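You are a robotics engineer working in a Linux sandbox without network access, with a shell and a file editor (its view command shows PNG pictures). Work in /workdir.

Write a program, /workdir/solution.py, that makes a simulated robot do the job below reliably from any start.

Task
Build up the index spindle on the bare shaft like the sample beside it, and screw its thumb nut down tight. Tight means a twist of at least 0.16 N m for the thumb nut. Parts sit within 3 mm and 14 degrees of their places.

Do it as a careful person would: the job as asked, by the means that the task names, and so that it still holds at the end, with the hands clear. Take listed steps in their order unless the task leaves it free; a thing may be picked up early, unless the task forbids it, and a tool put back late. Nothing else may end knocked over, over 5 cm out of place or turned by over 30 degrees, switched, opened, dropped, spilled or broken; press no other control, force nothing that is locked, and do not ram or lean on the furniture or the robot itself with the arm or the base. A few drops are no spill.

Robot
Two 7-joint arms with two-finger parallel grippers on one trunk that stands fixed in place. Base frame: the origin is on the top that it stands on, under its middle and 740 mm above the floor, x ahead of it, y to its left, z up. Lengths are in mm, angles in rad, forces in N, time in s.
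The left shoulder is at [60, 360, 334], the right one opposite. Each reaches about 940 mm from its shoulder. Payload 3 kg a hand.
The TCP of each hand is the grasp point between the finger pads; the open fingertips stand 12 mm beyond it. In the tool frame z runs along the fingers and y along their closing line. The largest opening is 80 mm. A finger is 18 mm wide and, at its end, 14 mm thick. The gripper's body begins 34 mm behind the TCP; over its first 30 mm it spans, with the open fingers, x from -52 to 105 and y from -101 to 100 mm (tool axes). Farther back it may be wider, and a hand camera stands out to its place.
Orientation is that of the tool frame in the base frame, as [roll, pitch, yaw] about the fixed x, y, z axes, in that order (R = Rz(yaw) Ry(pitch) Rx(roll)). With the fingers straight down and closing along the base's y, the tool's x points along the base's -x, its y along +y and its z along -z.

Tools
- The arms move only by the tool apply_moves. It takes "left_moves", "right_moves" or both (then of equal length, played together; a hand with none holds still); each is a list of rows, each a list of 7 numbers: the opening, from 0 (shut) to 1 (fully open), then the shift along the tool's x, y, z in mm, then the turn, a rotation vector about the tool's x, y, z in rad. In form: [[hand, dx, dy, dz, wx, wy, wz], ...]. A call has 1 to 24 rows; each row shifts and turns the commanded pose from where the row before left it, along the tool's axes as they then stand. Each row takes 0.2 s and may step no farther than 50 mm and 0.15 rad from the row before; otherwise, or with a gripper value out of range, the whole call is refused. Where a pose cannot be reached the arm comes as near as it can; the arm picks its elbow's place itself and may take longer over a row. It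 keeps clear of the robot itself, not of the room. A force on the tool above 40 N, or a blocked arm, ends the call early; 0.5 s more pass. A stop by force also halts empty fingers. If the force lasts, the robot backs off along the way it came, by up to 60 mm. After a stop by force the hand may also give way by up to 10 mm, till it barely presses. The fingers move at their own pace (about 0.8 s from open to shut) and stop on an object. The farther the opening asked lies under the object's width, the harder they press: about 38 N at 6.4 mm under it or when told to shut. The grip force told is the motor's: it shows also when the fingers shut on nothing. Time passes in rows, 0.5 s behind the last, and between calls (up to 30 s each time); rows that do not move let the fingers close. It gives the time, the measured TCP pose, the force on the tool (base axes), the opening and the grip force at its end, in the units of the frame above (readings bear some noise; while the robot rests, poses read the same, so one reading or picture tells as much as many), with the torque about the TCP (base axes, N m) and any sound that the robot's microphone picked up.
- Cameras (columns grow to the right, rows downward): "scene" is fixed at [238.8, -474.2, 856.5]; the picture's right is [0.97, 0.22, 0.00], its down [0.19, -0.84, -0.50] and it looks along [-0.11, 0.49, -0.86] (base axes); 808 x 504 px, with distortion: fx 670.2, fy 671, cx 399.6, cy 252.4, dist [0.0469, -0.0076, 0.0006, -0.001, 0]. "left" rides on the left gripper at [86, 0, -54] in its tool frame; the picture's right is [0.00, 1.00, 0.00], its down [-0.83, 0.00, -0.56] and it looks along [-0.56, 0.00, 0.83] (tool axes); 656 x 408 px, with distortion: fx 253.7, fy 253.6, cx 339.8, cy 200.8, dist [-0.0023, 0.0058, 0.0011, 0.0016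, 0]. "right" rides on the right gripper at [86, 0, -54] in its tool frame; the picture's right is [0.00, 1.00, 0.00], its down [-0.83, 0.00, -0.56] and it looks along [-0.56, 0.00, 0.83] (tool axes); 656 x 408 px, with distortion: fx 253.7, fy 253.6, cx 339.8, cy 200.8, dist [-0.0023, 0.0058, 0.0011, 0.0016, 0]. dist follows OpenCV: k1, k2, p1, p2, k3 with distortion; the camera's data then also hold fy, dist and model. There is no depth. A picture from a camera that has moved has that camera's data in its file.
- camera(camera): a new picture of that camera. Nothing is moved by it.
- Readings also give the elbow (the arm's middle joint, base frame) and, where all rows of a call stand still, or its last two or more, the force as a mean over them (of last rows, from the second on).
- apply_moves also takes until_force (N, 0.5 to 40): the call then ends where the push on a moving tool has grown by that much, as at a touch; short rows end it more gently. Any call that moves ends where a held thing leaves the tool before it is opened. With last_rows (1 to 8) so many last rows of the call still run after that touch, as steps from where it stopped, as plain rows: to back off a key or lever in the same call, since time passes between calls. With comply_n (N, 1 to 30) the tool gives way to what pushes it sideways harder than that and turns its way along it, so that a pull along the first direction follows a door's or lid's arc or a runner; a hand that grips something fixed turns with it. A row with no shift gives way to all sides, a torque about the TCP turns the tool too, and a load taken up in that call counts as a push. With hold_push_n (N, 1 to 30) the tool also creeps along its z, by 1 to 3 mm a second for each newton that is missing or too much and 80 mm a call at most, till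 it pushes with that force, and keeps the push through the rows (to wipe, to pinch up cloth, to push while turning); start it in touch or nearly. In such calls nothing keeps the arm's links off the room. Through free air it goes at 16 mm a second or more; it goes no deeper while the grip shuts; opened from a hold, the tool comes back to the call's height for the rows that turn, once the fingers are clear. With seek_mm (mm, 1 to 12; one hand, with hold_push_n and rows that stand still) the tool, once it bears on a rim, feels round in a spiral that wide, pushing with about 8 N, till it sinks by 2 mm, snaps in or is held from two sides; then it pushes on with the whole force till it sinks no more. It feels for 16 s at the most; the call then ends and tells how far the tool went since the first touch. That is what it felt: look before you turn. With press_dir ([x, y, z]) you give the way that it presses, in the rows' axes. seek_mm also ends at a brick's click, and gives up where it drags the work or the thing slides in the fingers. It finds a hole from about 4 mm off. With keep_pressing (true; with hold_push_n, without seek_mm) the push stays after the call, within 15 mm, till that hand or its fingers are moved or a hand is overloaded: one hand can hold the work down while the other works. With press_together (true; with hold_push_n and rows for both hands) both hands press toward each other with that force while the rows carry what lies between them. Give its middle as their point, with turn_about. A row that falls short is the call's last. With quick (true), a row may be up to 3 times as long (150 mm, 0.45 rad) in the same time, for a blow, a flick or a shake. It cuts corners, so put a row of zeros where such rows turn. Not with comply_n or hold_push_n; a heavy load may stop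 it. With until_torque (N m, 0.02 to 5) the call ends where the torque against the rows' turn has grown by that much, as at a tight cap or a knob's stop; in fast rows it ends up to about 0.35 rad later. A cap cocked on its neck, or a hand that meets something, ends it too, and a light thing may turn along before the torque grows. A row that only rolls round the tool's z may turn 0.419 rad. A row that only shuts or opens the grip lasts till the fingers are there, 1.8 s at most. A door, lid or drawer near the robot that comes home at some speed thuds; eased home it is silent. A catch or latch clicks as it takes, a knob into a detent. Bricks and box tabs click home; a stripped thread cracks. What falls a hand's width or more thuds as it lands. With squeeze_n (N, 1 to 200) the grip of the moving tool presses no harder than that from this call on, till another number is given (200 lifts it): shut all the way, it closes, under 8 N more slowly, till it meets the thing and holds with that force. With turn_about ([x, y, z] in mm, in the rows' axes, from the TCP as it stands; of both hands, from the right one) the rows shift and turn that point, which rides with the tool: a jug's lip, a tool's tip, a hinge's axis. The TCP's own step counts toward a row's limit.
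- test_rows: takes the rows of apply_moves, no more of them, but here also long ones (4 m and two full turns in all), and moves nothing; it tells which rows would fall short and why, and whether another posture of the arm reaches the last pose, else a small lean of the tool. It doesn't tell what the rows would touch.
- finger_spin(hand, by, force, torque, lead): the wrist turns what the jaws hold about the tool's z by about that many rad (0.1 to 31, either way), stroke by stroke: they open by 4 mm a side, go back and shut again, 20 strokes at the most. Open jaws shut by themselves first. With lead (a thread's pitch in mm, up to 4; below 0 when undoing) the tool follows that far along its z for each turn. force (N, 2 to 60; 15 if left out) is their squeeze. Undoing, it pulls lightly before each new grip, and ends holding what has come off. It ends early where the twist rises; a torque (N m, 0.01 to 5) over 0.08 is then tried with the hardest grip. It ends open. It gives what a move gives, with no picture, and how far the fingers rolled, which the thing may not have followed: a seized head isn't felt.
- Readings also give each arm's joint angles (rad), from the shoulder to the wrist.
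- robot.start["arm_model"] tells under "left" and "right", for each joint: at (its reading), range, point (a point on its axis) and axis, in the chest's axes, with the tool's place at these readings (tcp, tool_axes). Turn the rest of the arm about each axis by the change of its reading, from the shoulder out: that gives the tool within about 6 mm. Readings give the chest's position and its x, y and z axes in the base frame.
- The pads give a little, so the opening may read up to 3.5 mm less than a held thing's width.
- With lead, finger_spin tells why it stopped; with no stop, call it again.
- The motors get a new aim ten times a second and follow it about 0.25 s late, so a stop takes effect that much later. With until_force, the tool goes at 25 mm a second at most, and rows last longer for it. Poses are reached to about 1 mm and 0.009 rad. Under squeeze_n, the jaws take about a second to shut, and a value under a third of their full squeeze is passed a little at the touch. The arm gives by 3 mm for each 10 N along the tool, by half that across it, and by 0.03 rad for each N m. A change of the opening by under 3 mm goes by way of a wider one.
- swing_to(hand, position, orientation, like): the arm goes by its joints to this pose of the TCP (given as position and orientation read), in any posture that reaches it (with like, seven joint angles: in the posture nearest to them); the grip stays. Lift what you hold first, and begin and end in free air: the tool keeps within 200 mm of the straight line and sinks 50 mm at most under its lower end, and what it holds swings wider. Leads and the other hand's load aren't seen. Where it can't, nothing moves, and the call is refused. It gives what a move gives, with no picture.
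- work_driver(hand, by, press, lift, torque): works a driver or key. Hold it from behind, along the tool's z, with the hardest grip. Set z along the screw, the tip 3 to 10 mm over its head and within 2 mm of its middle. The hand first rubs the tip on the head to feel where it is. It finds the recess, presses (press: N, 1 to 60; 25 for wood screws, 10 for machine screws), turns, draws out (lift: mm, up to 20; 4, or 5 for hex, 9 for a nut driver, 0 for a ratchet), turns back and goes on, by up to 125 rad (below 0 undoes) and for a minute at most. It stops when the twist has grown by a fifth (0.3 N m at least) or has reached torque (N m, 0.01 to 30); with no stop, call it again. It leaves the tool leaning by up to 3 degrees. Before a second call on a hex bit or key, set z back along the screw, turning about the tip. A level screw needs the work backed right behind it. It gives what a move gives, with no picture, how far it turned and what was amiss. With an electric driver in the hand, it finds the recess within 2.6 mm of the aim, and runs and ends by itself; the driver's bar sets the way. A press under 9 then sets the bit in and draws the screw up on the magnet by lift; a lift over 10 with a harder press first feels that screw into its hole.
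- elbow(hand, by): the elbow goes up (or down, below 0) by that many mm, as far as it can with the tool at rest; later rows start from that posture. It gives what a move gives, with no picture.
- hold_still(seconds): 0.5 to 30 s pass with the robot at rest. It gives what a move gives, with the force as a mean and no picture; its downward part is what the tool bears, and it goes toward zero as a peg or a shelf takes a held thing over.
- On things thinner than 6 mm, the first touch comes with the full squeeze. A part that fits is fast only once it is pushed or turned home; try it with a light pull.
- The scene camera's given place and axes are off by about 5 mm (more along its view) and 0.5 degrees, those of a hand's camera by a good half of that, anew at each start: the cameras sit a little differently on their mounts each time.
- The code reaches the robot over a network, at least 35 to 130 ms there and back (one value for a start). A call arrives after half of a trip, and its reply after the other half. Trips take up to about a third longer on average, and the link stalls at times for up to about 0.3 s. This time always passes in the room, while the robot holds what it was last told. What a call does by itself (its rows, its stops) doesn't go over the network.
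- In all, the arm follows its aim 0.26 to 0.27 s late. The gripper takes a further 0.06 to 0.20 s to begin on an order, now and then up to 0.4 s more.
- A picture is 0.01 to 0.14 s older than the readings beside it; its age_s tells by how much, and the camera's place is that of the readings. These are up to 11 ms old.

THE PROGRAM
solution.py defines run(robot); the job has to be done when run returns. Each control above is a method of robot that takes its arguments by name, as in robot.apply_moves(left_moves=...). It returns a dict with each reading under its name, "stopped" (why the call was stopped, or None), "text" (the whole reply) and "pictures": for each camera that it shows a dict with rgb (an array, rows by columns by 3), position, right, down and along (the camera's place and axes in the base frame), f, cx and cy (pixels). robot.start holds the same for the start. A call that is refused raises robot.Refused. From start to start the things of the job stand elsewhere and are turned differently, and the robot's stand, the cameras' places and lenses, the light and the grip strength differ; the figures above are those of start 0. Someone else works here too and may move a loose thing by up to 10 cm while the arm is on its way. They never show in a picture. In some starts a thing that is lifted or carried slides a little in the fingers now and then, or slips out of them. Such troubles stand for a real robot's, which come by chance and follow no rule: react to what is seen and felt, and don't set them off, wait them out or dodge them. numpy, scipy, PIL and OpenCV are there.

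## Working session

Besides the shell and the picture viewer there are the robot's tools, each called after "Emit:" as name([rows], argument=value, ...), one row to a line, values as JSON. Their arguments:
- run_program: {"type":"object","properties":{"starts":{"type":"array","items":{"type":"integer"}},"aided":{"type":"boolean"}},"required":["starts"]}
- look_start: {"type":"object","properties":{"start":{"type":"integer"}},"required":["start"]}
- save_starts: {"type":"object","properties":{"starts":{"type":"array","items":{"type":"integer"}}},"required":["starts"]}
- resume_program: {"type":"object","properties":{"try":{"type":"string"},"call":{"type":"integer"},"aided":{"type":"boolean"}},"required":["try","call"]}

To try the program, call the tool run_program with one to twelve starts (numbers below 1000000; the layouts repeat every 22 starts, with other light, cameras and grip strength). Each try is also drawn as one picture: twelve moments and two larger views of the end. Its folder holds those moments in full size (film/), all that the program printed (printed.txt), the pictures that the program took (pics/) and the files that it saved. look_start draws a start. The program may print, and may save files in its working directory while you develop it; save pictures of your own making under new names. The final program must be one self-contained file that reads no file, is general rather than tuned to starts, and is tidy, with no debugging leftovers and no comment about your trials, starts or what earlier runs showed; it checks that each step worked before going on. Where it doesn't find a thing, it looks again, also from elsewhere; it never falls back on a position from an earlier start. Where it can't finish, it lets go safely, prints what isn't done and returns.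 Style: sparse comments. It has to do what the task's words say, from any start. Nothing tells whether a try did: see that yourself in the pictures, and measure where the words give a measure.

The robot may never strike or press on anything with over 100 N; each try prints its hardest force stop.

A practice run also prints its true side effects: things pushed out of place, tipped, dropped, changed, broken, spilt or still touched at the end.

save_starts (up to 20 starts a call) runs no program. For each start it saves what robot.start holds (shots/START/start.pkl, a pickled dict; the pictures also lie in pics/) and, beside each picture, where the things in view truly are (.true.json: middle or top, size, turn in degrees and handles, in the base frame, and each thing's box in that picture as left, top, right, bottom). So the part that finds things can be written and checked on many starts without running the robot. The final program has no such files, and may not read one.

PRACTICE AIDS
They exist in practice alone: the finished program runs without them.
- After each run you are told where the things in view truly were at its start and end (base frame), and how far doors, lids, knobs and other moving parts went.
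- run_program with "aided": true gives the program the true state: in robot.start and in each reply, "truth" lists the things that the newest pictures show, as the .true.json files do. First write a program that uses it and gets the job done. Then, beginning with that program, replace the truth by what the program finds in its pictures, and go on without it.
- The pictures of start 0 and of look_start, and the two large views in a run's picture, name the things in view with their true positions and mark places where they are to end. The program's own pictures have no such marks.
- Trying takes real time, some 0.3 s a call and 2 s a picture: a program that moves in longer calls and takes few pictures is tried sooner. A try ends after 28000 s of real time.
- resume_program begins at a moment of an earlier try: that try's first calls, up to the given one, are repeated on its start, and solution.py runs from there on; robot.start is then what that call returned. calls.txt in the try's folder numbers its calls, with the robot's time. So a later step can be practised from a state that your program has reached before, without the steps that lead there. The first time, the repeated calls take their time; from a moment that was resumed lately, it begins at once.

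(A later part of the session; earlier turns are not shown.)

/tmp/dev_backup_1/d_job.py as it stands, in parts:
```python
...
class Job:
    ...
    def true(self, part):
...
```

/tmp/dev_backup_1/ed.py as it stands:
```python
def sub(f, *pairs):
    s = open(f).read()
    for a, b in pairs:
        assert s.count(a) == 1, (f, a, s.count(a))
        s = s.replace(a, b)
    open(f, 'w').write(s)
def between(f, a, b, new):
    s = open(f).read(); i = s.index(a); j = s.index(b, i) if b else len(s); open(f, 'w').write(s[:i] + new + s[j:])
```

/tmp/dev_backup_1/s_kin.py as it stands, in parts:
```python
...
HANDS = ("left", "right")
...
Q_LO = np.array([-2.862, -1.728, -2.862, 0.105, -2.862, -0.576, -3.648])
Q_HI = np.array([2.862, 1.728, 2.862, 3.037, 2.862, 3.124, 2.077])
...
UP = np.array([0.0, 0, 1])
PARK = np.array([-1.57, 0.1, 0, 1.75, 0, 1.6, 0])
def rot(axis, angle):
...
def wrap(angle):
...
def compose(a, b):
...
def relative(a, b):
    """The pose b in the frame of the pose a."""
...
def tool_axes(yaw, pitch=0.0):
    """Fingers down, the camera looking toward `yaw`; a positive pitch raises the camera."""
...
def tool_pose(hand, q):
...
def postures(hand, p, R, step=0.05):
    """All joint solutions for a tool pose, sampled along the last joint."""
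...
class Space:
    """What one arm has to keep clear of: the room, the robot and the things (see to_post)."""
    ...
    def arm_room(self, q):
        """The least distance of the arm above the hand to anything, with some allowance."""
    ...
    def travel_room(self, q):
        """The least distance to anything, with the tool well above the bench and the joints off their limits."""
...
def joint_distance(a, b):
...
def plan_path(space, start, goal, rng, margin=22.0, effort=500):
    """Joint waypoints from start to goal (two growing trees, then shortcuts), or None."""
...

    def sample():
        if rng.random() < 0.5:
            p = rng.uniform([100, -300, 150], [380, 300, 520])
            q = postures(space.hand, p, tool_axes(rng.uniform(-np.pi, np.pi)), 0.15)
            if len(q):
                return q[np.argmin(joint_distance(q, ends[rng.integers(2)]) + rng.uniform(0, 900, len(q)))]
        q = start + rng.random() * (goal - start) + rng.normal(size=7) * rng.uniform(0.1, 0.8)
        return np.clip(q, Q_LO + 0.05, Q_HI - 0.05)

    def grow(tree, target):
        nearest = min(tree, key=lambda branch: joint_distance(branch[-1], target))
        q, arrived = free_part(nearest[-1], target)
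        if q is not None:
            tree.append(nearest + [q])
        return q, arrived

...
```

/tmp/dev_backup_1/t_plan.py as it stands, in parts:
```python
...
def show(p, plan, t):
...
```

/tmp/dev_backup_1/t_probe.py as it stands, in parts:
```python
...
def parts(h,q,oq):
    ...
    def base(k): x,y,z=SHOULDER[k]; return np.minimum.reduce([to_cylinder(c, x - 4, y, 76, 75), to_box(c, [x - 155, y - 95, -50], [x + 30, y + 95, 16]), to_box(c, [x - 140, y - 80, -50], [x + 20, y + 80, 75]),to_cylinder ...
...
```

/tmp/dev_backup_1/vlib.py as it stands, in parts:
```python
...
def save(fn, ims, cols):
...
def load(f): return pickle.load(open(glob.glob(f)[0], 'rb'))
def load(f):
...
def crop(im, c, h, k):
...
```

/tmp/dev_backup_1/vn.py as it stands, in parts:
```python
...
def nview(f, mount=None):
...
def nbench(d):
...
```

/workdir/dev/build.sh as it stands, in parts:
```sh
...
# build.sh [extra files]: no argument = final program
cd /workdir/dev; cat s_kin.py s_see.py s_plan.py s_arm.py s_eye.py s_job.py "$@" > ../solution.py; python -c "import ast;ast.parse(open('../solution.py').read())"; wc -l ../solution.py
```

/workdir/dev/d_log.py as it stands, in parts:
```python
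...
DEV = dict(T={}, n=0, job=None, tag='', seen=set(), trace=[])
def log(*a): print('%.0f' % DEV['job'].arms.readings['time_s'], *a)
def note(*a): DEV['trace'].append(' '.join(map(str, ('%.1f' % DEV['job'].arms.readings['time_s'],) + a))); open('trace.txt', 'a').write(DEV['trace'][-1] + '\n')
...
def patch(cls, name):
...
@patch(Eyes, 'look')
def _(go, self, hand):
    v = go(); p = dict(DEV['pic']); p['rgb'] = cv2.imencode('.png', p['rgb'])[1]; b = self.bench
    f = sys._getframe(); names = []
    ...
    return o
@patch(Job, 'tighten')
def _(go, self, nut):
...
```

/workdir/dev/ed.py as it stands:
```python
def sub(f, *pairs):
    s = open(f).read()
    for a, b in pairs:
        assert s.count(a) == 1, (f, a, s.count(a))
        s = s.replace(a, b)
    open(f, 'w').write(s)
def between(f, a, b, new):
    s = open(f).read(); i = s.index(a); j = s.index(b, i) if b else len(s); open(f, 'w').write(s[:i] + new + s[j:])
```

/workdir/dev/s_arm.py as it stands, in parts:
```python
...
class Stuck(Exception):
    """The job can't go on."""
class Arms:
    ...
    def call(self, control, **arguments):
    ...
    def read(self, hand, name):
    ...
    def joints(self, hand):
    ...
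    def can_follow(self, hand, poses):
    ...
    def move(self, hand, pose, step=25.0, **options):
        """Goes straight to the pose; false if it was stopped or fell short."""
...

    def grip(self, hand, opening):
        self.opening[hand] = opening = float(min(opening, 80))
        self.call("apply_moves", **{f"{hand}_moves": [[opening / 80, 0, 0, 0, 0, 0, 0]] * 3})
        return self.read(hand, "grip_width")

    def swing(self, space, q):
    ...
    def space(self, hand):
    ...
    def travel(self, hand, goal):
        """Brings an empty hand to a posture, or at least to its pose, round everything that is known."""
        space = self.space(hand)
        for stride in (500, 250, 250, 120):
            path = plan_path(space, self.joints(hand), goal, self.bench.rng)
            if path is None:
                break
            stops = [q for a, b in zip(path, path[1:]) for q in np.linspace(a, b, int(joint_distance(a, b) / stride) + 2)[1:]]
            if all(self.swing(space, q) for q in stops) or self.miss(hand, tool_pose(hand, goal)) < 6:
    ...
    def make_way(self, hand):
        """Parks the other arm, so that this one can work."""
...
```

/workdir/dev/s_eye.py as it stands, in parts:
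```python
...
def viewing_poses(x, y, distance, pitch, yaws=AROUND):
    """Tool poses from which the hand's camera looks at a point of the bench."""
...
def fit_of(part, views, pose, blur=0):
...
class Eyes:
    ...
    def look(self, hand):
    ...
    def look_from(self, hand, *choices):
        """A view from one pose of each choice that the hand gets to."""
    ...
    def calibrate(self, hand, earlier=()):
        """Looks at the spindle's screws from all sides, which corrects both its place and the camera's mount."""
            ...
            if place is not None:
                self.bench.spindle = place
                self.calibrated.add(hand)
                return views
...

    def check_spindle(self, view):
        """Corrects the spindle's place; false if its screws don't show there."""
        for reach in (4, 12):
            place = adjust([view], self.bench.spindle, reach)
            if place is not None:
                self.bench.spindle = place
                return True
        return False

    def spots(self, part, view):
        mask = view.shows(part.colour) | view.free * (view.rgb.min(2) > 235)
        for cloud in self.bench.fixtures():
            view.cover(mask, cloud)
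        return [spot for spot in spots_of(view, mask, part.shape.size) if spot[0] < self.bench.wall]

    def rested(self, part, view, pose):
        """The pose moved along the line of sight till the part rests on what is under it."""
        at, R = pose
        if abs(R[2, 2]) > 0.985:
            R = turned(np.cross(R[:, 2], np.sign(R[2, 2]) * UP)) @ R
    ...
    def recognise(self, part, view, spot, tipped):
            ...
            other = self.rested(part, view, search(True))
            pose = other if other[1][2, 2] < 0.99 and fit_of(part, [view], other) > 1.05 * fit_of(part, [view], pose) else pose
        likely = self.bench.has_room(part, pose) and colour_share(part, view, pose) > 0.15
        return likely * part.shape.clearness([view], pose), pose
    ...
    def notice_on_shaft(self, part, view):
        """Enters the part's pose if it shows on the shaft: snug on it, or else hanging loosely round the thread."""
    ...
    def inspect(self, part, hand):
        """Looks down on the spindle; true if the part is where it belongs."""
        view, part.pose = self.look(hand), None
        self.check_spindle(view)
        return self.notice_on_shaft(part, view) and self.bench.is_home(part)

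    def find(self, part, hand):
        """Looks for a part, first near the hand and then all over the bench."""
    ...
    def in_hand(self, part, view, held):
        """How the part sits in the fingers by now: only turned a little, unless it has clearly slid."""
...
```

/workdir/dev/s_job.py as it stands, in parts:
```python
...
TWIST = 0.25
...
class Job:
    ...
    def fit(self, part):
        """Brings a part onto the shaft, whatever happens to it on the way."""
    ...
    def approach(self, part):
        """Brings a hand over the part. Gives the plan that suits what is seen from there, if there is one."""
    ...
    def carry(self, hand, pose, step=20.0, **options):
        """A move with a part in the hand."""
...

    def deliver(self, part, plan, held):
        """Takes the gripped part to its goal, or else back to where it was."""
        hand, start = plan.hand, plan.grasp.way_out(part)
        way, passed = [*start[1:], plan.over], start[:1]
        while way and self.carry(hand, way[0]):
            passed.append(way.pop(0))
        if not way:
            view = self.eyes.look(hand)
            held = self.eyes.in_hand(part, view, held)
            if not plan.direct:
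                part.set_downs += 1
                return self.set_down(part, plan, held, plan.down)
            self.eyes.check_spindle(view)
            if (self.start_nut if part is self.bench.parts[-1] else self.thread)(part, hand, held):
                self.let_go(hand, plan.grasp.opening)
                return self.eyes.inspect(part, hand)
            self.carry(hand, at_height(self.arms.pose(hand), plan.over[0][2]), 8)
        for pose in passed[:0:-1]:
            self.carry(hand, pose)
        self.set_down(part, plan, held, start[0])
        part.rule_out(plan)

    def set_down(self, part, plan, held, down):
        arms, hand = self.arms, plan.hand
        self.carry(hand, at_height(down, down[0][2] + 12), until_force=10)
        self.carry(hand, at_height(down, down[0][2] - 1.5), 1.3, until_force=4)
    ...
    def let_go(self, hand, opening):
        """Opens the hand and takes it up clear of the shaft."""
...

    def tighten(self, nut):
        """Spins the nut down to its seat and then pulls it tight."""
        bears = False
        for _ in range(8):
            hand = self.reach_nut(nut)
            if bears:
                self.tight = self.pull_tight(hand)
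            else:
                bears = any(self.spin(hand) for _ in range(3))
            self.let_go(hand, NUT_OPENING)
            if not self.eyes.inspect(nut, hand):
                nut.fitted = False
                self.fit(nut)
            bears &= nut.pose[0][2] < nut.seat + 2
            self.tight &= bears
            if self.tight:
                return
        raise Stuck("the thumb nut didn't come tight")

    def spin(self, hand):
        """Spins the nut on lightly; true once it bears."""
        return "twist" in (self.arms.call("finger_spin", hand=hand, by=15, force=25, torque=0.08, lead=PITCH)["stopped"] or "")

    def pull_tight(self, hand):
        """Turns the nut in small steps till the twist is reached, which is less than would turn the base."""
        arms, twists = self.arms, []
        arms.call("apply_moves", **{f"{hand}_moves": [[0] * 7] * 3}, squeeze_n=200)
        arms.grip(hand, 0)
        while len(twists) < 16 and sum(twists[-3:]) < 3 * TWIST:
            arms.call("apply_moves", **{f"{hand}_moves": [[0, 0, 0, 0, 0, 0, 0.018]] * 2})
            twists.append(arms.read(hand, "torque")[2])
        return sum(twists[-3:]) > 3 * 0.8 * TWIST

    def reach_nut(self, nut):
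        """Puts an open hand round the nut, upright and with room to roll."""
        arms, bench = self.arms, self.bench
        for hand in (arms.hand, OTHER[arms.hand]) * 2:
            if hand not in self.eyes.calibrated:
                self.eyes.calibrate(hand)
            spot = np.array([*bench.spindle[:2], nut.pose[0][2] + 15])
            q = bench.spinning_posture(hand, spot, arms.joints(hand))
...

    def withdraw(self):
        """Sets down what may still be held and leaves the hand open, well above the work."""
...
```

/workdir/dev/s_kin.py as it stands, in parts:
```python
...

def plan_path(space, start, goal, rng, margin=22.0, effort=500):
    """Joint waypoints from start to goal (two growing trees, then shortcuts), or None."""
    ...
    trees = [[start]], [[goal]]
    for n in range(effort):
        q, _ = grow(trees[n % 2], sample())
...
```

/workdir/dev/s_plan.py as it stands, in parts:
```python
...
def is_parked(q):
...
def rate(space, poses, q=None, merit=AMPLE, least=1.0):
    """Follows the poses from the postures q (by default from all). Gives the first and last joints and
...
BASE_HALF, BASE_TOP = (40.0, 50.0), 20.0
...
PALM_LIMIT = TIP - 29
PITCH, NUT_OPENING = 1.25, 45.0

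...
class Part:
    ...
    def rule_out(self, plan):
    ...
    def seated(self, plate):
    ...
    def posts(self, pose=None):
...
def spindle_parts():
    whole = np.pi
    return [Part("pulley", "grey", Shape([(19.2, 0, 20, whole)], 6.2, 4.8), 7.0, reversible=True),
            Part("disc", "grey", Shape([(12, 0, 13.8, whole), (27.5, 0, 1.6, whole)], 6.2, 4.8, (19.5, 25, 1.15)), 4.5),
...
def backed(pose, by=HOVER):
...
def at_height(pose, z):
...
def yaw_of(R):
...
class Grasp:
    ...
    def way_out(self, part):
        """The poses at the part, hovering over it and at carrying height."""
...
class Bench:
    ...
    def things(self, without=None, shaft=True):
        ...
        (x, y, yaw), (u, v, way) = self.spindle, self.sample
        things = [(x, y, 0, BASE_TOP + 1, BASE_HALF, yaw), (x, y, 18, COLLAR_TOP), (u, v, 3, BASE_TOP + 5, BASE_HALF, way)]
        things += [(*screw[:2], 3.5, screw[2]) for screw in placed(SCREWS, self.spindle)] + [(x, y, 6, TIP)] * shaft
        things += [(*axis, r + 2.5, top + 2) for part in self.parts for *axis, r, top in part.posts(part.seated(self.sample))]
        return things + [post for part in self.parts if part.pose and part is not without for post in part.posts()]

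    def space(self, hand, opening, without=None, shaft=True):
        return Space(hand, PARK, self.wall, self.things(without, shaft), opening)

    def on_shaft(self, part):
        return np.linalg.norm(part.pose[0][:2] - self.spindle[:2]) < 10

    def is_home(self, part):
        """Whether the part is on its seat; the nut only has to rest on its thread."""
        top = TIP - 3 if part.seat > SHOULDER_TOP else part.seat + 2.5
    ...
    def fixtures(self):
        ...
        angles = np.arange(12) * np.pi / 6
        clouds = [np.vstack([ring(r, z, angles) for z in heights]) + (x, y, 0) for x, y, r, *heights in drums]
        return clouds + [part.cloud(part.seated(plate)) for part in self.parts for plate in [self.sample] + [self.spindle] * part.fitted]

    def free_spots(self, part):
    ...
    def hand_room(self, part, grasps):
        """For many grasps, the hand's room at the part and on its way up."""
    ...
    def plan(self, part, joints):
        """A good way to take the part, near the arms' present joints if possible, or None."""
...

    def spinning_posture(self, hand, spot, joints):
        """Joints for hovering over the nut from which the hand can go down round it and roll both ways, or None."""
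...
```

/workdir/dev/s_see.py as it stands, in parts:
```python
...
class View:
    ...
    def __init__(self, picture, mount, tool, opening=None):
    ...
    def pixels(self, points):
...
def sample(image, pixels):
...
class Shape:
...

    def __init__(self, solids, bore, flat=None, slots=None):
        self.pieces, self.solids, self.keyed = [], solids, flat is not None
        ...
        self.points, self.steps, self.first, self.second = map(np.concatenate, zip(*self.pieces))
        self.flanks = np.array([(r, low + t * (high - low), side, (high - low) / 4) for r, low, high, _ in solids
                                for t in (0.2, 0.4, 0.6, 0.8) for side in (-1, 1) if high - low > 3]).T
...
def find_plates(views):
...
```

View /tmp/a.png

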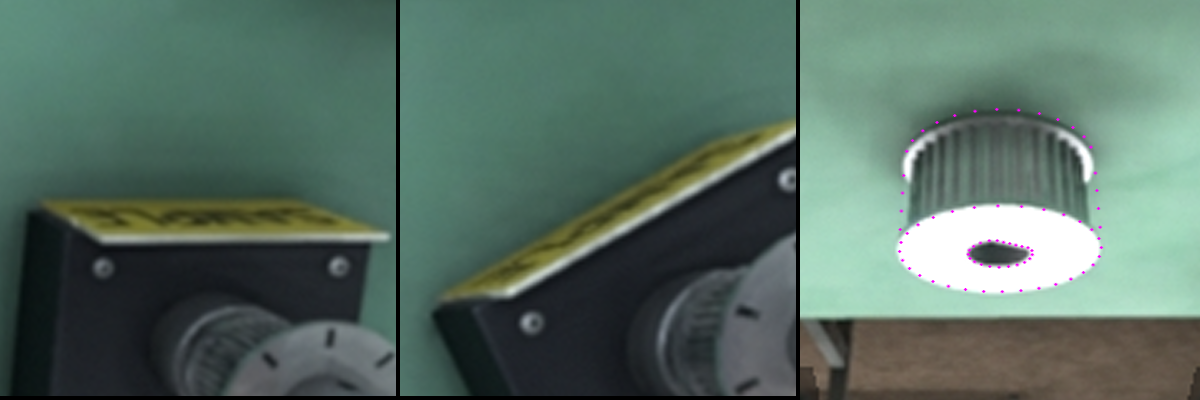

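```bash
cd /workdir/dev; cat > /tmp/e.py <<'EOF'
import sys; sys.path.insert(0,'/workdir/dev')
from ed import *
sub('s_see.py',('def __init__(self, solids, bore, flat=None, slots=None):','def __init__(self, solids, bore, flat=None, slots=None, waist=0.0):'),
('self.flanks = np.array([(r, low','self.flanks = np.array([(r - waist, low'))
between('s_kin.py','    def sample():','    def grow(','''    def sample():
        kind, end = rng.random(), ends[rng.integers(2)]
        if kind < 0.3:
            lean, bend = rng.uniform(-0.9, -0.2), rng.uniform(2.3, 2.9)  # folded, so that it can pass the wall
            return np.array([rng.uniform(-1.6, 1.6), lean, 0, bend, 0, np.pi + lean - bend + rng.uniform(0, 0.8), end[6] / 2])
        if kind < 0.65:
            p = rng.uniform([100, -350, 150], [380, 350, 520])
            q = postures(space.hand, p, tool_axes(rng.uniform(-np.pi, np.pi)), 0.15)
            if len(q):
                return q[np.argmin(joint_distance(q, end) + rng.uniform(0, 900, len(q)))]
        q = start + rng.random() * (goal - start) + rng.normal(size=7) * rng.uniform(0.1, 0.8)
        return np.clip(q, Q_LO + 0.05, Q_HI - 0.05)

''')
EOF
python /tmp/e.py
cat > v17.py <<'EOF'
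from vn import *
V=[]
for f in sorted(glob.glob('../runs/02[45]*/p*pulley_approach.pkl')):
    v,d=nview(f)
    if 'pulley' in d['seen'] and d['T']['pulley']['tilt']<3 and d['T']['pulley']['centre'][2]<12: V.append((v,*true(d,'pulley')))
for w in (0,.8,1.2,1.5,1.8,2.1,2.5):
    s=Shape([(19.2,0,20,np.pi)],6.2,4.8,waist=w); r=[]
    for v,at,a in V:
        pose=s.refine([v],(at,rot(2,a)),UPRIGHT); r.append(s.score([v],pose[0][None],pose[1][None])[0])
    print(w,np.mean(r).round(1),np.round(r).astype(int))
EOF
OMP_NUM_THREADS=1 python v17.py &
cat > t_path.py <<'EOF'
from vn import *
fs=sorted(glob.glob('../runs/025*/p*approach.pkl')+glob.glob('../runs/025*/p*inspect.pkl')); rng=np.random.default_rng(1)
fs=['../runs/025_start6/p033_flag_inspect.pkl']*5+list(rng.choice(fs,35,replace=False)); out=[]
for f in fs:
    d=pickle.load(open(f,'rb')); b=nbench(d); h=d['cam']; q=np.array(d['st'][h+'_joint angles'])
    sp=Space(h,PARK,b.wall,b.things(),40.)
    t=time.time(); p=plan_path(sp,q,PARK,rng); out.append((p and len(p), round(time.time()-t,1)))
print(out)
EOF
OMP_NUM_THREADS=1 python t_path.py; wait
```

```text
0 171.7 [136 185 123 210 199 174 215 168 191 111 194 199 156 171 203  90 184 125 205 168 197]
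0.8 171.5 [137 184 123 209 199 177 214 172 190 110 188 197 159 176 200  92 181 124 204 175 192]
1.2 167.2 [134 178 122 200 193 172 204 168 183 121 182 196 155 171 192  97 175 122 193 169 184]
1.5 166.1 [135 175 126 196 189 170 200 165 179 130 181 195 153 168 188 104 171 126 191 166 180]
1.8 165.9 [137 174 128 195 188 168 198 164 176 136 181 195 151 167 186 110 170 129 189 163 178]
2.1 164.8 [138 171 127 195 188 165 198 162 175 133 181 195 149 164 186 109 169 127 190 160 178]
2.5 162.6 [134 169 121 196 188 162 198 160 175 123 181 195 148 161 186 102 168 121 190 158 178]
[(7, 11.0), (6, 6.9), (5, 2.0), (4, 6.9), (6, 6.5), (7, 5.6), (7, 5.2), (4, 2.6), (5, 4.2), (7, 3.7), (5, 5.5), (6, 2.6), (5, 6.1), (5, 4.1), (4, 8.8), (7, 11.5), (4, 6.9), (6, 6.0), (None, 15.6), (6, 10.3), (4, 10.1), (6, 9.6), (5, 3.5), (4, 5.1), (4, 6.6), (5, 4.8), (4, 8.1), (6, 2.9), (5, 9.5), (6, 7.4), (8, 9.6), (5, 12.6), (5, 3.2), (7, 4.8), (5, 6.0), (5, 4.4), (7, 6.6), (4, 4.2), (7, 2.3), (4, 8.9)]
```

```bash
cd /workdir/dev; python - <<'EOF'
import sys; sys.path.insert(0,'/workdir/dev')
from ed import *
sub('s_plan.py',('Shape([(19.2, 0, 20, whole)], 6.2, 4.8)','Shape([(19.2, 0, 20, whole)], 6.2, 4.8, waist=1.8)'))
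EOF
cat > t_p2.py <<'EOF'
from vn import *
d=pickle.load(open('../runs/025_start6/p033_flag_inspect.pkl','rb')); b=nbench(d)
for h in HANDS:
  sp=Space(h,PARK,b.wall,b.things(),40.)
  p,R=tool_pose(h,PARK); print(h,'park',p, sp.hand_room(p,R), sp.arm_room(PARK[None]))
  q1=np.linspace(-1.6,1.6,17)
  for lean,bend,extra in [(-.3,2.5,0),(-.5,2.5,0),(-.6,2.7,0),(-.8,2.6,0),(-.8,2.8,0),(-.6,2.3,0),(-.5,2.6,.4),(-1.0,2.6,0),(-1.0,2.3,0)]:
    q=np.array([[a,lean,0,bend,0,np.pi+lean-bend+extra,0] for a in q1]); q2=q.copy(); q2[:,5]=np.pi-lean-bend+extra
    print(lean,bend,extra,tool_pose(h,q[8])[0].round(),tool_pose(h,q[8])[1][:,2],tool_pose(h,q2[8])[1][:,2],sp.travel_room(q2).round().astype(int))
EOF
python t_p2.py
```

```text
left park [ 60.42 886.52 389.72] 46.43928069793395 [12.03]
-0.3 2.5 0 [594. 360. 380.] [ 0.56  0.   -0.83] [ 0.  0. -1.] [ -49  -49  -49  -49  -49  -49  -70  -96 -104  -96  -70  -40    2   60   80   35  -32]
-0.5 2.5 0 [586. 360. 528.] [ 0.84  0.   -0.54] [ 0.  0. -1.] [ 17  17  17  17  17  -7 -33 -57 -64 -57 -33  -7  30  63  60  19 -30]
-0.6 2.7 0 [548. 360. 526.] [ 0.93  0.   -0.36] [ 0.  0. -1.] [-31 -31 -31 -31 -31 -31   1 -16 -23 -16   5  27  56  57  51  -1 -27]
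-0.8 2.6 0 [488. 360. 700.] [1.   0.   0.03] [ 0.  0. -1.] [57 57 57 57 57 54 41 23 17 23 41 51 49 42 34  8 -7]
-0.8 2.8 0 [479. 360. 623.] [1.   0.   0.03] [ 0.  0. -1.] [-21 -21 -21 -21 -21 -21  18  25  26  32  47  51  49  42  34  14   0]
-0.6 2.3 0 [566. 360. 681.] [ 0.93  0.   -0.36] [-0.  0. -1.] [118 103  89  75  46  12 -12 -34 -41 -34 -12  12  46  57  51   3 -30]
-0.5 2.6 0.4 [544. 360. 407.] [ 0.56  0.   -0.83] [-0.39  0.   -0.92] [-40 -40 -40 -40 -40 -22 -30 -53 -61 -53 -30   7  57  63  60   2 -25]
-1.0 2.6 0 [377. 360. 812.] [0.91 0.   0.42] [ 0.  0. -1.] [53 60 53 59 64 54 47 42 41 42 47 35 35 29 20 14 13]
-1.0 2.3 0 [338. 360. 923.] [0.91 0.   0.42] [ 0.  0. -1.] [53 60 53 59 64 54 47 42 41 42 47 35 35 29 20 14 13]
right park [  60.42 -886.52  389.72] 46.43928069793395 [12.03]
-0.3 2.5 0 [ 594. -360.  380.] [ 0.56  0.   -0.83] [ 0.  0. -1.] [ -49  -49  -49  -49  -49  -49  -70  -96 -104  -96  -70  -40    2   60   33  -38  -47]
-0.5 2.5 0 [ 586. -360.  528.] [ 0.84  0.   -0.54] [ 0.  0. -1.] [ 17  17  17  17  17  -7 -33 -57 -64 -57 -33  -7  30  66  29 -22 -30]
-0.6 2.7 0 [ 548. -360.  526.] [ 0.93  0.   -0.36] [ 0.  0. -1.] [-31 -31 -31 -31 -31 -31   1 -16 -23 -16   5  27  59  57  40  -1 -32]
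-0.8 2.6 0 [ 488. -360.  700.] [1.   0.   0.03] [ 0.  0. -1.] [57 57 57 57 57 57 41 23 17 23 41 59 52 42 34  8 -7]
-0.8 2.8 0 [ 479. -360.  623.] [1.   0.   0.03] [ 0.  0. -1.] [-21 -21 -21 -21 -21 -21  18  25  26  32  50  63  52  42  34  14   0]
-0.6 2.3 0 [ 566. -360.  681.] [ 0.93  0.   -0.36] [-0.  0. -1.] [114 124 124  94  46  12 -12 -34 -41 -34 -12  12  46  57  33  -4 -35]
-0.5 2.6 0.4 [ 544. -360.  407.] [ 0.56  0.   -0.83] [-0.39  0.   -0.92] [-40 -40 -40 -40 -40 -22 -30 -53 -61 -53 -30   7  57  66  30 -14 -25]
-1.0 2.6 0 [ 377. -360.  812.] [0.91 0.   0.42] [ 0.  0. -1.] [53 60 53 59 86 96 95 80 75 74 55 35 35 29 20 14 13]
-1.0 2.3 0 [ 338. -360.  923.] [0.91 0.   0.42] [ 0.  0. -1.] [ 53  60  53  59  86 125 130 118 113  74  55  35  35  29  20  14  13]
```

```bash
cd /workdir/dev; python - <<'EOF'
import sys; sys.path.insert(0,'/workdir/dev')
from ed import *
sub('s_kin.py',('''            lean, bend = rng.uniform(-0.9, -0.2), rng.uniform(2.3, 2.9)  # folded, so that it can pass the wall
            return np.array([rng.uniform(-1.6, 1.6), lean, 0, bend, 0, np.pi + lean - bend + rng.uniform(0, 0.8), end[6] / 2])
''','''            lean, bend = rng.uniform([-1.05, 2.4], [-0.75, 2.7])  # folded back, so that it can pass the wall
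            return np.array([rng.uniform(-1.2, 1.2), lean, 0, bend, 0, np.pi - lean - bend, end[6] / 2])
'''))
EOF
OMP_NUM_THREADS=1 python t_path.py
```

```text
[(5, 3.2), (5, 3.5), (5, 2.8), (6, 2.5), (6, 2.5), (5, 2.2), (6, 2.4), (4, 1.6), (5, 2.8), (5, 3.5), (4, 4.9), (5, 3.2), (5, 3.5), (5, 2.4), (4, 1.4), (5, 1.8), (6, 2.5), (5, 4.1), (7, 3.5), (7, 3.3), (4, 2.4), (6, 2.9), (5, 2.9), (4, 1.7), (6, 2.2), (5, 2.3), (7, 2.2), (7, 3.2), (6, 2.6), (5, 4.1), (6, 4.5), (4, 4.4), (7, 2.8), (6, 3.7), (5, 4.5), (7, 4.1), (5, 3.1), (5, 4.1), (6, 3.9), (6, 4.3)]
```

```bash
cd /workdir/dev; cat > v16.py <<'EOF'
from vn import *
ims=[]
for n in (55,58,57):
    v,d=nview(f'../runs/025_start14/p{n:03d}*.pkl'); c=v.pixels(np.array((215,310,15.))); k=4; h=62
    im=crop(v.rgb.clip(0,255).astype(np.uint8), c, h, k).copy()
    for z,col in ((0,(255,0,255)),(20,(0,255,255)),(30,(255,0,0)),(40,(255,255,255))):
        for y in (-50,-40,0,40,50):
            p=v.pixels(placed(np.array([[41.,y,z]]),d['sample']))[0]; cv2.circle(im,tuple(np.round((p-c+h)*k).astype(int).tolist()),2,col,-1)
    ims.append(im)
save('/tmp/a.png', ims, 3)
EOF
python v16.py; cat e11.py | head -30; grep -n "finger_spin" ../runs/025_start14/calls.txt | head -2
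```

```text
np.set_printoptions(suppress=True, precision=2, linewidth=200)
def run(robot):
    b = Bench(448); a = Arms(robot, b); h = 'left'; a.opening[h] = 0
    def T(): return [(x['name'][-4:], x['centre'], x['yaw'], x['tilt']) for x in robot.camera(camera=h)['truth'] if x['centre'][2] > 50 and ('nut' in x['name'] or 'base' in x['name'] or 'pul' in x['name'])]
    p0, R = a.pose(h); print(p0, T())
    for k, d in enumerate(([0, 0, 0], [-3.5, 0, 0], [-1, -2.5, 0], [-.7, 0, 0], [0, 1, 0])):
        if k:
            a.move(h, at_height(a.pose(h), p0[2] + 3), 5); a.settle(h, (p0 + d + 3 * UP, R)); a.move(h, (p0 + d - 8 * UP, R), 1.2, until_force=6)
            print('caught', a.pose(h)[0], a.readings['stopped'])
        t = a.readings['time_s']
        o = a.call('apply_moves', left_moves=[[0] * 7] * 2, hold_push_n=8, seek_mm=4)
        print('%.0f' % (o['time_s'] - t), a.pose(h)[0], a.read(h, 'ft_force'), o['stopped'], '|', o['text'].split('chest axes')[-1][70:].replace('\n', ' | '), T())
359:359 706.4 s finger_spin
360:360 761.3 s finger_spin
```

View /tmp/a.png

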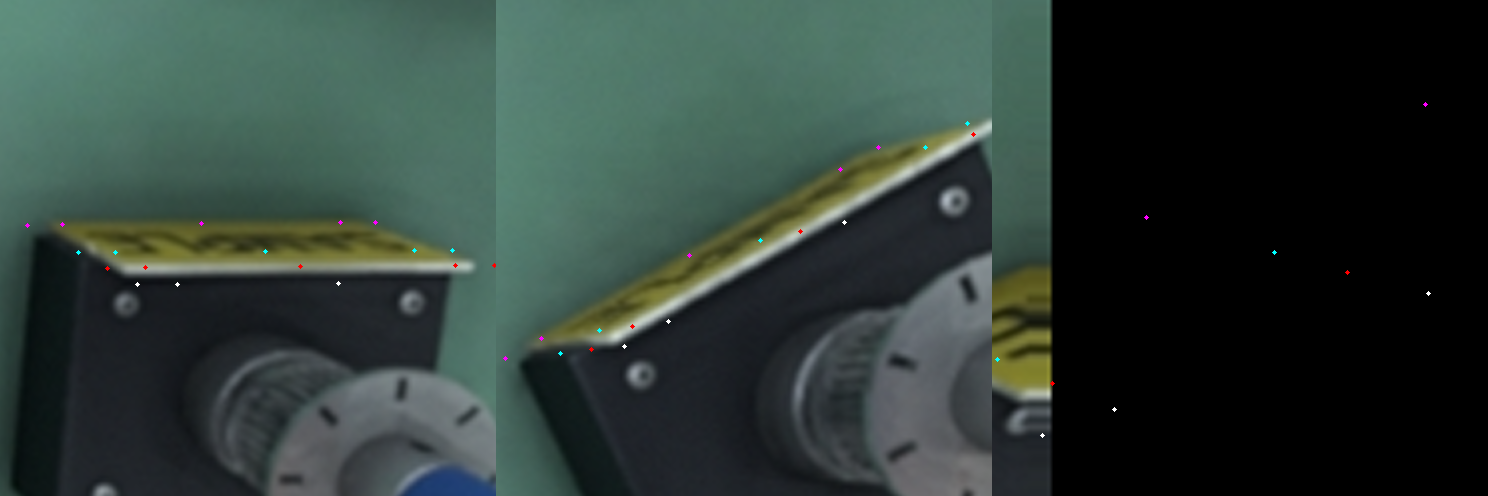

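```bash
cd /workdir/dev; cat > /tmp/e.py <<'EOF'
import sys; sys.path.insert(0,'/workdir/dev')
from ed import *
sub('s_plan.py',
('PITCH, NUT_OPENING = 1.25, 45.0','''LABEL = np.array(list(product((39.0, 43.0), (-47.0, 47.0), (0.0, 32.0))))  # on the sample's base
PITCH, NUT_OPENING, STROKE = 1.25, 42.0, 2.4'''),
('''(u, v, 3, BASE_TOP + 5, BASE_HALF, way)]
''','''(u, v, 1, BASE_TOP + 4, BASE_HALF, way)]
        things += [(*placed(LABEL, self.sample).mean(0)[:2], 0, LABEL[-1, 2], np.ptp(LABEL[:, :2], axis=0) / 2, way)]
'''),
('''        return things + [post for part in self.parts if part.pose and part is not without for post in part.posts()]
''','''        return things + [post for part in self.parts if part.pose and part is not without for post in part.posts()]

    def move_spindle(self, place):
        """Enters the spindle's place, taking along what is on it."""
        old, new = ((np.array([x, y, 0]), rot(2, flat)) for x, y, flat in (self.spindle, place))
        for part in self.parts:
            if part.pose and self.on_shaft(part):
                part.pose = compose(new, relative(old, part.pose))
        self.spindle = place
'''),
('''for x, y, r, *heights in drums]
''','''for x, y, r, *heights in drums]
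        clouds.append(placed(LABEL, self.sample))
'''))
between('s_plan.py','    def spinning_posture',None,'''    def spinning_postures(self, spot, joints):
        """Hands and joints for hovering over the nut, to go down round it and roll back by a stroke; the best first."""
        options = []
        for hand, yaw in product(HANDS, np.arange(12) * np.pi / 6):
            poses = [(spot + z * UP, tool_axes(yaw + share * STROKE)) for z, share in ((50, 0), (0, 0), (0, 0.5), (0, 1))]
            q, _, merit = rate(self.space(hand, NUT_OPENING, self.parts[-1], shaft=False), poses)
            costs = 6 * abs(q[:, 2]) + 20 * q[:, 3] + 3 * is_parked(joints[hand]) - 3 * np.cos(yaw + STROKE / 2) - merit
            options += [(costs[k], hand, q[k]) for k in np.argsort(costs)[:1] if merit[k] > 0]
        return [option[1:] for option in sorted(options, key=lambda option: option[0])]
''')
sub('s_arm.py',
('''    def grip(self, hand, opening):
        self.opening[hand] = opening = float(min(opening, 80))
        self.call("apply_moves", **{f"{hand}_moves": [[opening / 80, 0, 0, 0, 0, 0, 0]] * 3})
        return self.read(hand, "grip_width")
''','''    def roll(self, hand, angle, step, sink=0.0, **options):
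        """Goes forward by `sink` and then turns about the tool's z; false if it was stopped."""
        n, opening = int(np.ceil(abs(angle) / step)), self.opening[hand] / 80
        rows = [[opening, 0, 0, sink, 0, 0, 0]] * (sink > 0) + [[opening, 0, 0, 0, 0, 0, angle / n]] * n
        return not self.call("apply_moves", **{f"{hand}_moves": rows}, **options)["stopped"]

    def grip(self, hand, opening, squeeze=200):
        self.opening[hand] = opening = float(min(opening, 80))
        self.call("apply_moves", **{f"{hand}_moves": [[opening / 80, 0, 0, 0, 0, 0, 0]] * 3}, squeeze_n=squeeze)
        return self.read(hand, "grip_width")
'''),
('''        for stride in (500, 250, 250, 120):
            path = plan_path(space, self.joints(hand), goal, self.bench.rng)
            if path is None:
                break
''','''        for stride, margin in ((500, 22), (250, 22), (250, 15), (120, 15)):
            path = plan_path(space, self.joints(hand), goal, self.bench.rng, margin)
            if path is None:
                continue
'''))
sub('s_kin.py',('rng, margin=22.0, effort=500):','rng, margin):'),('for n in range(effort):','for n in range(400):'))
between('s_eye.py','    def check_spindle','    def spots(','''    def check_spindle(self, view):
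        """Corrects the spindle's place, also if it has been pushed; false if its screws don't show."""
        old = self.bench.spindle
        place = adjust([view], old, 4)
        if place is None:
            near = [plate for plate in find_plates([view]) if np.linalg.norm(plate[:2] - old[:2]) < 130]
            place = adjust([view], near[0], 4) if near else adjust([view], old, 12)
        if place is not None:
            self.bench.move_spindle(np.array([*place[:2], old[2] + wrap(2 * (place[2] - old[2])) / 2]))
        return place is not None

    def find_spindle(self, hand):
        """Looks at the spindle from farther off, till its place is known again."""
        for distance, pitch in product((260, 340), (0.45, 0.1)):
            if any(map(self.check_spindle, self.look_from(hand, viewing_poses(*self.bench.spindle[:2], distance, pitch)))):
                return
        raise Stuck("the spindle is no longer in sight")

''')
sub('s_eye.py',
('''        view, part.pose = self.look(hand), None
        self.check_spindle(view)
        return self.notice_on_shaft(part, view) and self.bench.is_home(part)
''','''        view, part.pose = self.look(hand), None
        if not self.check_spindle(view):
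            self.find_spindle(hand)
        return self.notice_on_shaft(part, view) and self.bench.is_home(part)
'''),
('''                self.bench.spindle = place
                self.calibrated''','''                self.bench.move_spindle(place)
                self.calibrated'''),
('''            pose = other if other[1][2, 2] < 0.99 and fit_of(part, [view], other) > 1.05 * fit_of(part, [view], pose) else pose
''','''            doubt = 1.25 if 0.2 < other[1][2, 2] or -0.98 < other[1][2, 2] < -0.2 else 1.05
            pose = other if other[1][2, 2] < 0.99 and fit_of(part, [view], other) > doubt * fit_of(part, [view], pose) else pose
'''))
between('s_job.py','    def deliver(','    def set_down(','''    def deliver(self, part, plan, held):
        """Takes the gripped part to its goal, or else back to where it was."""
        hand, start, in_sight = plan.hand, plan.grasp.way_out(part), True
        way, passed = [*start[1:], plan.over], start[:1]
        while way and self.carry(hand, way[0]):
            passed.append(way.pop(0))
        if not way:
            view = self.eyes.look(hand)
            held = self.eyes.in_hand(part, view, held)
            if not plan.direct:
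                part.set_downs += 1
                return self.set_down(part, plan, held, plan.down)
            in_sight = self.eyes.check_spindle(view)
            if in_sight and (self.start_nut if part is self.bench.parts[-1] else self.thread)(part, hand, held):
                self.let_go(hand, plan.grasp.opening)
                return self.eyes.inspect(part, hand)
            self.carry(hand, at_height(self.arms.pose(hand), plan.over[0][2]), 8)
        for pose in passed[:0:-1]:
            self.carry(hand, pose)
        part.rule_out(plan)
        self.set_down(part, plan, held, start[0])
        if not in_sight:
            self.eyes.find_spindle(hand)

''')
between('s_job.py','    def tighten(','    def withdraw(','''    def tighten(self, nut):
        """Spins the nut down to its seat and then pulls it tight."""
        if not any(self.work_nut(nut, self.spin) and self.work_nut(nut, self.pull_tight) for _ in range(5)):
            raise Stuck("the thumb nut didn't come tight")
        self.tight = True

    def work_nut(self, nut, action):
        """Does something with a hand round the nut; true if that went well and the nut then shows on its seat."""
        hand = self.reach_nut(nut)
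        done = action(hand, nut)
        self.let_go(hand, NUT_OPENING)
        if not self.eyes.inspect(nut, hand):
            nut.fitted = False
            self.fit(nut)
        return done and nut.pose[0][2] < nut.seat + 2

    def reach_nut(self, nut):
        """Puts an open hand round the nut, upright and with room to roll."""
        arms, bench = self.arms, self.bench
        lift = (nut.pose[0][2] + 15) * UP
        for hand, q in bench.spinning_postures((*bench.spindle[:2], 0) + lift, {hand: arms.joints(hand) for hand in HANDS})[:8]:
            if hand not in self.eyes.calibrated:
                self.eyes.calibrate(hand)
            arms.make_way(hand)
            arms.grip(hand, NUT_OPENING)
            at = (*bench.spindle[:2], 0) + lift, tool_pose(hand, q)[1]
            if arms.travel(hand, q) and arms.can_follow(hand, [at, (at[0], at[1] @ rot(2, -STROKE))]):
                if arms.move(hand, backed(at, 20)) and arms.move(hand, at, 3, until_force=8):
                    return hand
                self.let_go(hand, NUT_OPENING)
        raise Stuck("no hand got round the thumb nut")

    def spin(self, hand, nut):
        """Spins the nut on, stroke by stroke and with a light grip; true once it bears."""
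        arms, lead = self.arms, PITCH * STROKE / (2 * np.pi)
        for _ in range(int((nut.pose[0][2] - nut.seat) / lead) + 7):
            if not arms.roll(hand, -STROKE, 0.41):
                break
            arms.grip(hand, 0, squeeze=12)
            if not arms.roll(hand, STROKE, 0.31, lead, until_torque=0.08):
                return True
            arms.grip(hand, NUT_OPENING)
        return False

    def pull_tight(self, hand, nut):
        """Turns the nut in small steps till the twist is reached, which is less than would turn the base."""
        arms, twists = self.arms, []
        arms.roll(hand, -STROKE / 2, 0.41)
        arms.grip(hand, 0)
        while len(twists) < 20 and sum(twists[-3:]) < 3 * TWIST:
            arms.roll(hand, 0.036, 0.02)
            twists.append(arms.read(hand, "torque")[2])
        return sum(twists[-3:]) > 3 * 0.8 * TWIST

''')
sub('d_log.py',("def _(go, self, hand):\n    DEV['tw'] = []; r = go(); log(' twists', r, DEV['tw'][2:]","def _(go, self, hand, nut):\n    DEV['tw'] = []; r = go(); log(' twists', r, DEV['tw'][2:]"),
('''@patch(Job, 'tighten')''','''@patch(Arms, 'roll')
def _(go, self, hand, angle, step, sink=0., **k):
    r = go()
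    if angle > 1 or not r: note('  roll', r, self.pose(hand)[0], 'yaw %.2f' % yaw_of(self.pose(hand)[1]), self.joints(hand).round(2).tolist(), self.read(hand, 'ft_force'), self.read(hand, 'torque').round(2).tolist(), self.read(hand, 'grip_width'), self.read(hand, 'finger_force'))
    DEV['strokes'] = DEV.get('strokes', 0) + (angle > 1); return r
@patch(Job, 'spin')
def _(go, self, hand, nut):
    DEV['strokes'] = 0; r = go(); log(' spin', hand, r, DEV['strokes'], 'strokes', self.arms.read(hand, 'torque')[2].round(2)); return r
@patch(Eyes, 'find_spindle')
def _(go, self, hand):
    log(' FIND SPINDLE'); go(); log(' spindle at', self.bench.spindle)
@patch(Job, 'tighten')'''))
EOF
python /tmp/e.py
cat > e12.py <<'EOF'


def experiment(job):
    b, a, e = job.bench, job.arms, job.eyes
    b.wall = 448.; b.spindle = np.array([155., BY, np.pi]); b.sample = np.array([255., BY + 260, np.pi])
    for p in b.parts: p.pose, p.fitted = p.seated(b.spindle), True
    nut = b.parts[-1]; nut.pose = (nut.pose[0] + 6 * UP, nut.pose[1])
    for h in HANDS: a.opening[h] = float(a.read(h, 'grip_width'))
    a.hand = 'right' if is_parked(a.joints('left')) else 'left'
    DEV['tag'] = 'nut'; job.tighten(nut)
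BY = 50.
Job.build = experiment
EOF
./build.sh d_log.py e12.py; grep -n "camera" ../runs/025_start14/calls.txt | awk '$2<680' | tail -2; grep -A3 "FITTED thumb" ../runs/025_start14/trace.txt | head -3
```

```text
1741 ../solution.py
346:346 657.2 s camera
354:354 666.4 s camera
666.4 FITTED thumb nut [154.9  50.  104.7] t0 y180 err [-0.1 -0.  -0.3] y-0 T0
671.1 REFUSED swing_to it found no way there; nothing moved
675.6 finger_spin stopped: the arm was blocked (arm near the robot's body); the commanded pose is now the measured one sound: None
```

Emit:
resume_program(try="025_start14", call=353, aided=true)

```text
start 14: the program ran to its end; ended at 939 s after 166 calls; force stops 1, the hardest at 40 N; side effects: spindle pulley on the floor; picture: runs/026_start14/film.png
truly, at the start (base frame, mm): toothed pulley middle [36.0, 140.0, 10.0], turned 62.0 degrees; slotted disc middle [283.0, -147.0, 7.0], turned 66.0 degrees; shaft spacer middle [55.0, 204.0, 7.0], turned 51.0 degrees; sensor flag middle [228.0, 176.0, 7.0], turned -144.0 degrees; thumb nut middle [193.0, -103.0, 7.0], turned -13.0 degrees; spindle base middle [155.0, 50.0, 56.0], turned -90.0 degrees
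truly, at the end (base frame, mm): slotted disc middle [156.0, 50.0, 43.0], turned -121.0 degrees; shaft spacer middle [273.0, 172.0, 11.0], turned 78.0 degrees; sensor flag middle [163.0, 46.0, 56.0], turned -121.0 degrees; thumb nut middle [156.0, 50.0, 105.0], turned -44.0 degrees; spindle base middle [156.0, 50.0, 56.0], turned -120.0 degrees
852  spin right True 16 strokes 0.09
889  twists False [0.16, 0.23, 0.24, 0.22, 0.15, 0.06, 0.12, 0.14, 0.06, 0.06, 0.06, 0.04, 0.17, 0.05, 0.29, 0.25, 0.06, 0.11, 0.28, 0.17] grip 38.4
908  spin right True 1 strokes 0.12
931  twists True [0.01, 0.1, 0.29, 0.3, 0.35] grip 38.3
935 TIGHT [156.1  49.7  97.3] t0 y150 err [ 0.1 -0.3 -0.7] y-0 T0
The spindle is built and its thumb nut is tight.
```

```bash
cd /workdir/dev; grep -v look ../runs/026_start14/trace.txt | cut -c1-200 | head -40; cat > t_tq.py <<'EOF'
import pickle,glob,numpy as np
np.set_printoptions(suppress=True,precision=3)
for r in sorted(glob.glob('../runs/025*')):
    T={'left':[],'right':[]}
    for f in glob.glob(r+'/p*.pkl'):
        if 'take' in f or 'deliver' in f: continue
        d=pickle.load(open(f,'rb'))
        for h in T: T[h].append(d['st'][h+'_torque']+d['st'][h+'_ft_force'])
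    print(r,*[(np.mean(T[h],0)[[2,5]],np.std(T[h],0)[[2,5]]) for h in T])
EOF
python t_tq.py
```

```text
707.6 cal right 4 [154.77, 50.07] [-1.3  1.9  0.2 -2.9  1.5 -5.3]
727.0   roll True [154.6  49.8 118.2] yaw -0.01 [-0.04, 0.3, 1.28, 2.63, -0.63, 0.5, 1.8] [0.3 5.2 0.5] [0.01, 0.08, 0.01] 27.7 10.7
735.4   roll True [155.3  49.5 116.8] yaw -0.01 [-0.04, 0.31, 1.27, 2.63, -0.64, 0.5, 1.8] [2.2 4.  0.2] [-0.01, -0.03, -0.02] 27.1 10.0
744.1   roll True [154.9  49.8 116.5] yaw -0.01 [-0.02, 0.3, 1.26, 2.63, -0.64, 0.5, 1.81] [ 3.4  2.9 -0.9] [-0.09, 0.02, -0.01] 27.7 10.7
752.3   roll True [155.2  49.7 116.5] yaw -0.01 [-0.02, 0.3, 1.25, 2.63, -0.63, 0.5, 1.8] [ 4.   1.5 -0.1] [0.03, -0.04, -0.04] 27.2 10.2
760.8   roll True [155.2  49.9 115.3] yaw -0.01 [-0.02, 0.31, 1.25, 2.63, -0.64, 0.5, 1.81] [ 3.3  1.2 -0.3] [-0.02, -0.02, -0.03] 27.7 11.0
769.6   roll True [155.6  49.7 115.4] yaw -0.01 [-0.01, 0.3, 1.24, 2.63, -0.63, 0.5, 1.8] [ 4.4 -0.2  0.5] [-0.01, 0.02, -0.02] 27.0 11.2
777.9   roll True [154.2  49.9 115. ] yaw -0.01 [-0.0, 0.3, 1.24, 2.63, -0.63, 0.49, 1.8] [-0.8  3.7 -1. ] [-0.05, 0.0, -0.03] 27.7 9.6
786.3   roll True [155.1  49.4 113.9] yaw -0.01 [0.0, 0.3, 1.23, 2.63, -0.64, 0.49, 1.81] [ 2.1  2.9 -0.2] [0.05, -0.04, 0.01] 26.9 10.5
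794.9   roll True [155.2  49.8 113.9] yaw -0.01 [-0.01, 0.31, 1.24, 2.62, -0.65, 0.5, 1.81] [ 2.7  0.2 -0.2] [0.03, -0.03, -0.02] 27.7 10.4
803.0   roll True [155.7  49.6 113.6] yaw -0.01 [0.0, 0.31, 1.23, 2.63, -0.65, 0.49, 1.81] [4.7 0.3 0.9] [-0.04, 0.02, 0.03] 26.9 10.2
811.3   roll True [154.4  49.5 112.9] yaw -0.01 [0.0, 0.31, 1.23, 2.63, -0.66, 0.5, 1.82] [ 0.7 -0.1 -0.5] [0.03, 0.0, -0.01] 27.7 9.1
819.3   roll True [155.7  49.5 112.6] yaw -0.01 [0.01, 0.3, 1.22, 2.63, -0.65, 0.48, 1.81] [ 4.1  3.  -0.5] [-0.01, 0.03, -0.01] 27.0 10.5
827.5   roll True [154.6  49.2 112.1] yaw -0.01 [0.01, 0.3, 1.22, 2.63, -0.65, 0.49, 1.82] [ 1.7  4.  -0.4] [-0.06, 0.05, -0.02] 27.9 10.2
835.9   roll True [154.5  49.6 111.5] yaw -0.01 [0.02, 0.32, 1.22, 2.63, -0.67, 0.49, 1.83] [ 5.4  3.8 -0.6] [0.02, -0.06, 0.03] 26.8 10.3
844.3   roll True [153.9  49.3 111. ] yaw -0.01 [0.03, 0.31, 1.21, 2.63, -0.65, 0.49, 1.82] [ 1.2  2.  -0.1] [-0.02, 0.07, -0.03] 27.8 9.9
849.9 apply_moves stopped: stopped in row 9 (right hand): the torque grew by the amount asked; the commanded pose is now the measured one sound: None
852.4   roll False [155.   49.2 110.3] yaw 0.26 [-0.01, 0.35, 1.23, 2.62, -0.72, 0.51, 1.59] [-1.3 -1.3  3.4] [-0.08, 0.01, 0.09] 26.8 10.2
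857.4   spindle True 4 [155.29, 49.71] 179.3 [155.0, 49.0, 56.0] -91.0
857.4   on shaft thumb nut True [155.3  49.7  97.5] t0 y178 err [ 0.3  0.7 -0.5] y-0 T0 0.81
893.6   spindle True 3 [155.85, 50.02] 150.7 [156.0, 50.0, 56.0] -119.0
893.6   on shaft thumb nut True [155.8  50.   97.5] t0 y150 err [-0.2  0.  -0.5] y-0 T0 0.82
906.9 apply_moves stopped: stopped in row 4 (right hand): the torque grew by the amount asked; the commanded pose is now the measured one sound: None
908.1   roll False [156.   49.7 112.9] yaw 2.05 [-0.19, 0.71, 1.38, 2.57, -1.12, 0.79, 0.05] [ 1.1 -0.4 -0.1] [0.0, 0.01, 0.12] 27.4 11.7
912.5   spindle True 3 [156.02, 49.63] 150.2 [156.0, 50.0, 56.0] -120.0
912.5   on shaft thumb nut True [156.   49.6  97.1] t0 y151 err [ 0.  -0.4 -0.9] y-0 T0 0.82
935.0   spindle True 4 [156.09, 49.66] 150.3 [156.0, 50.0, 56.0] -120.0
935.0   on shaft thumb nut True [156.1  49.7  97.3] t0 y150 err [ 0.1 -0.3 -0.7] y-0 T0 0.80
../runs/025_start14 (array([-0.001, -0.079]), array([0.019, 0.431])) (array([0.001, 0.126]), array([0.02 , 0.506]))
../runs/025_start15 (array([-0.002,  0.123]), array([0.022, 0.398])) (array([ 0.003, -0.087]), array([0.019, 0.622]))
../runs/025_start19 (array([-0.003, -0.057]), array([0.021, 0.488])) (array([-0.003, -0.08 ]), array([0.021, 0.594]))
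../runs/025_start20 (array([-0.006,  0.01 ]), array([0.022, 0.52 ])) (array([-0.005, -0.077]), array([0.022, 0.404]))
../runs/025_start5 (array([0.002, 0.117]), array([0.017, 0.42 ])) (array([0.002, 0.063]), array([0.021, 0.489]))
../runs/025_start6 (array([-0.003, -0.264]), array([0.023, 0.576])) (array([0.005, 0.045]), array([0.019, 0.479]))
```

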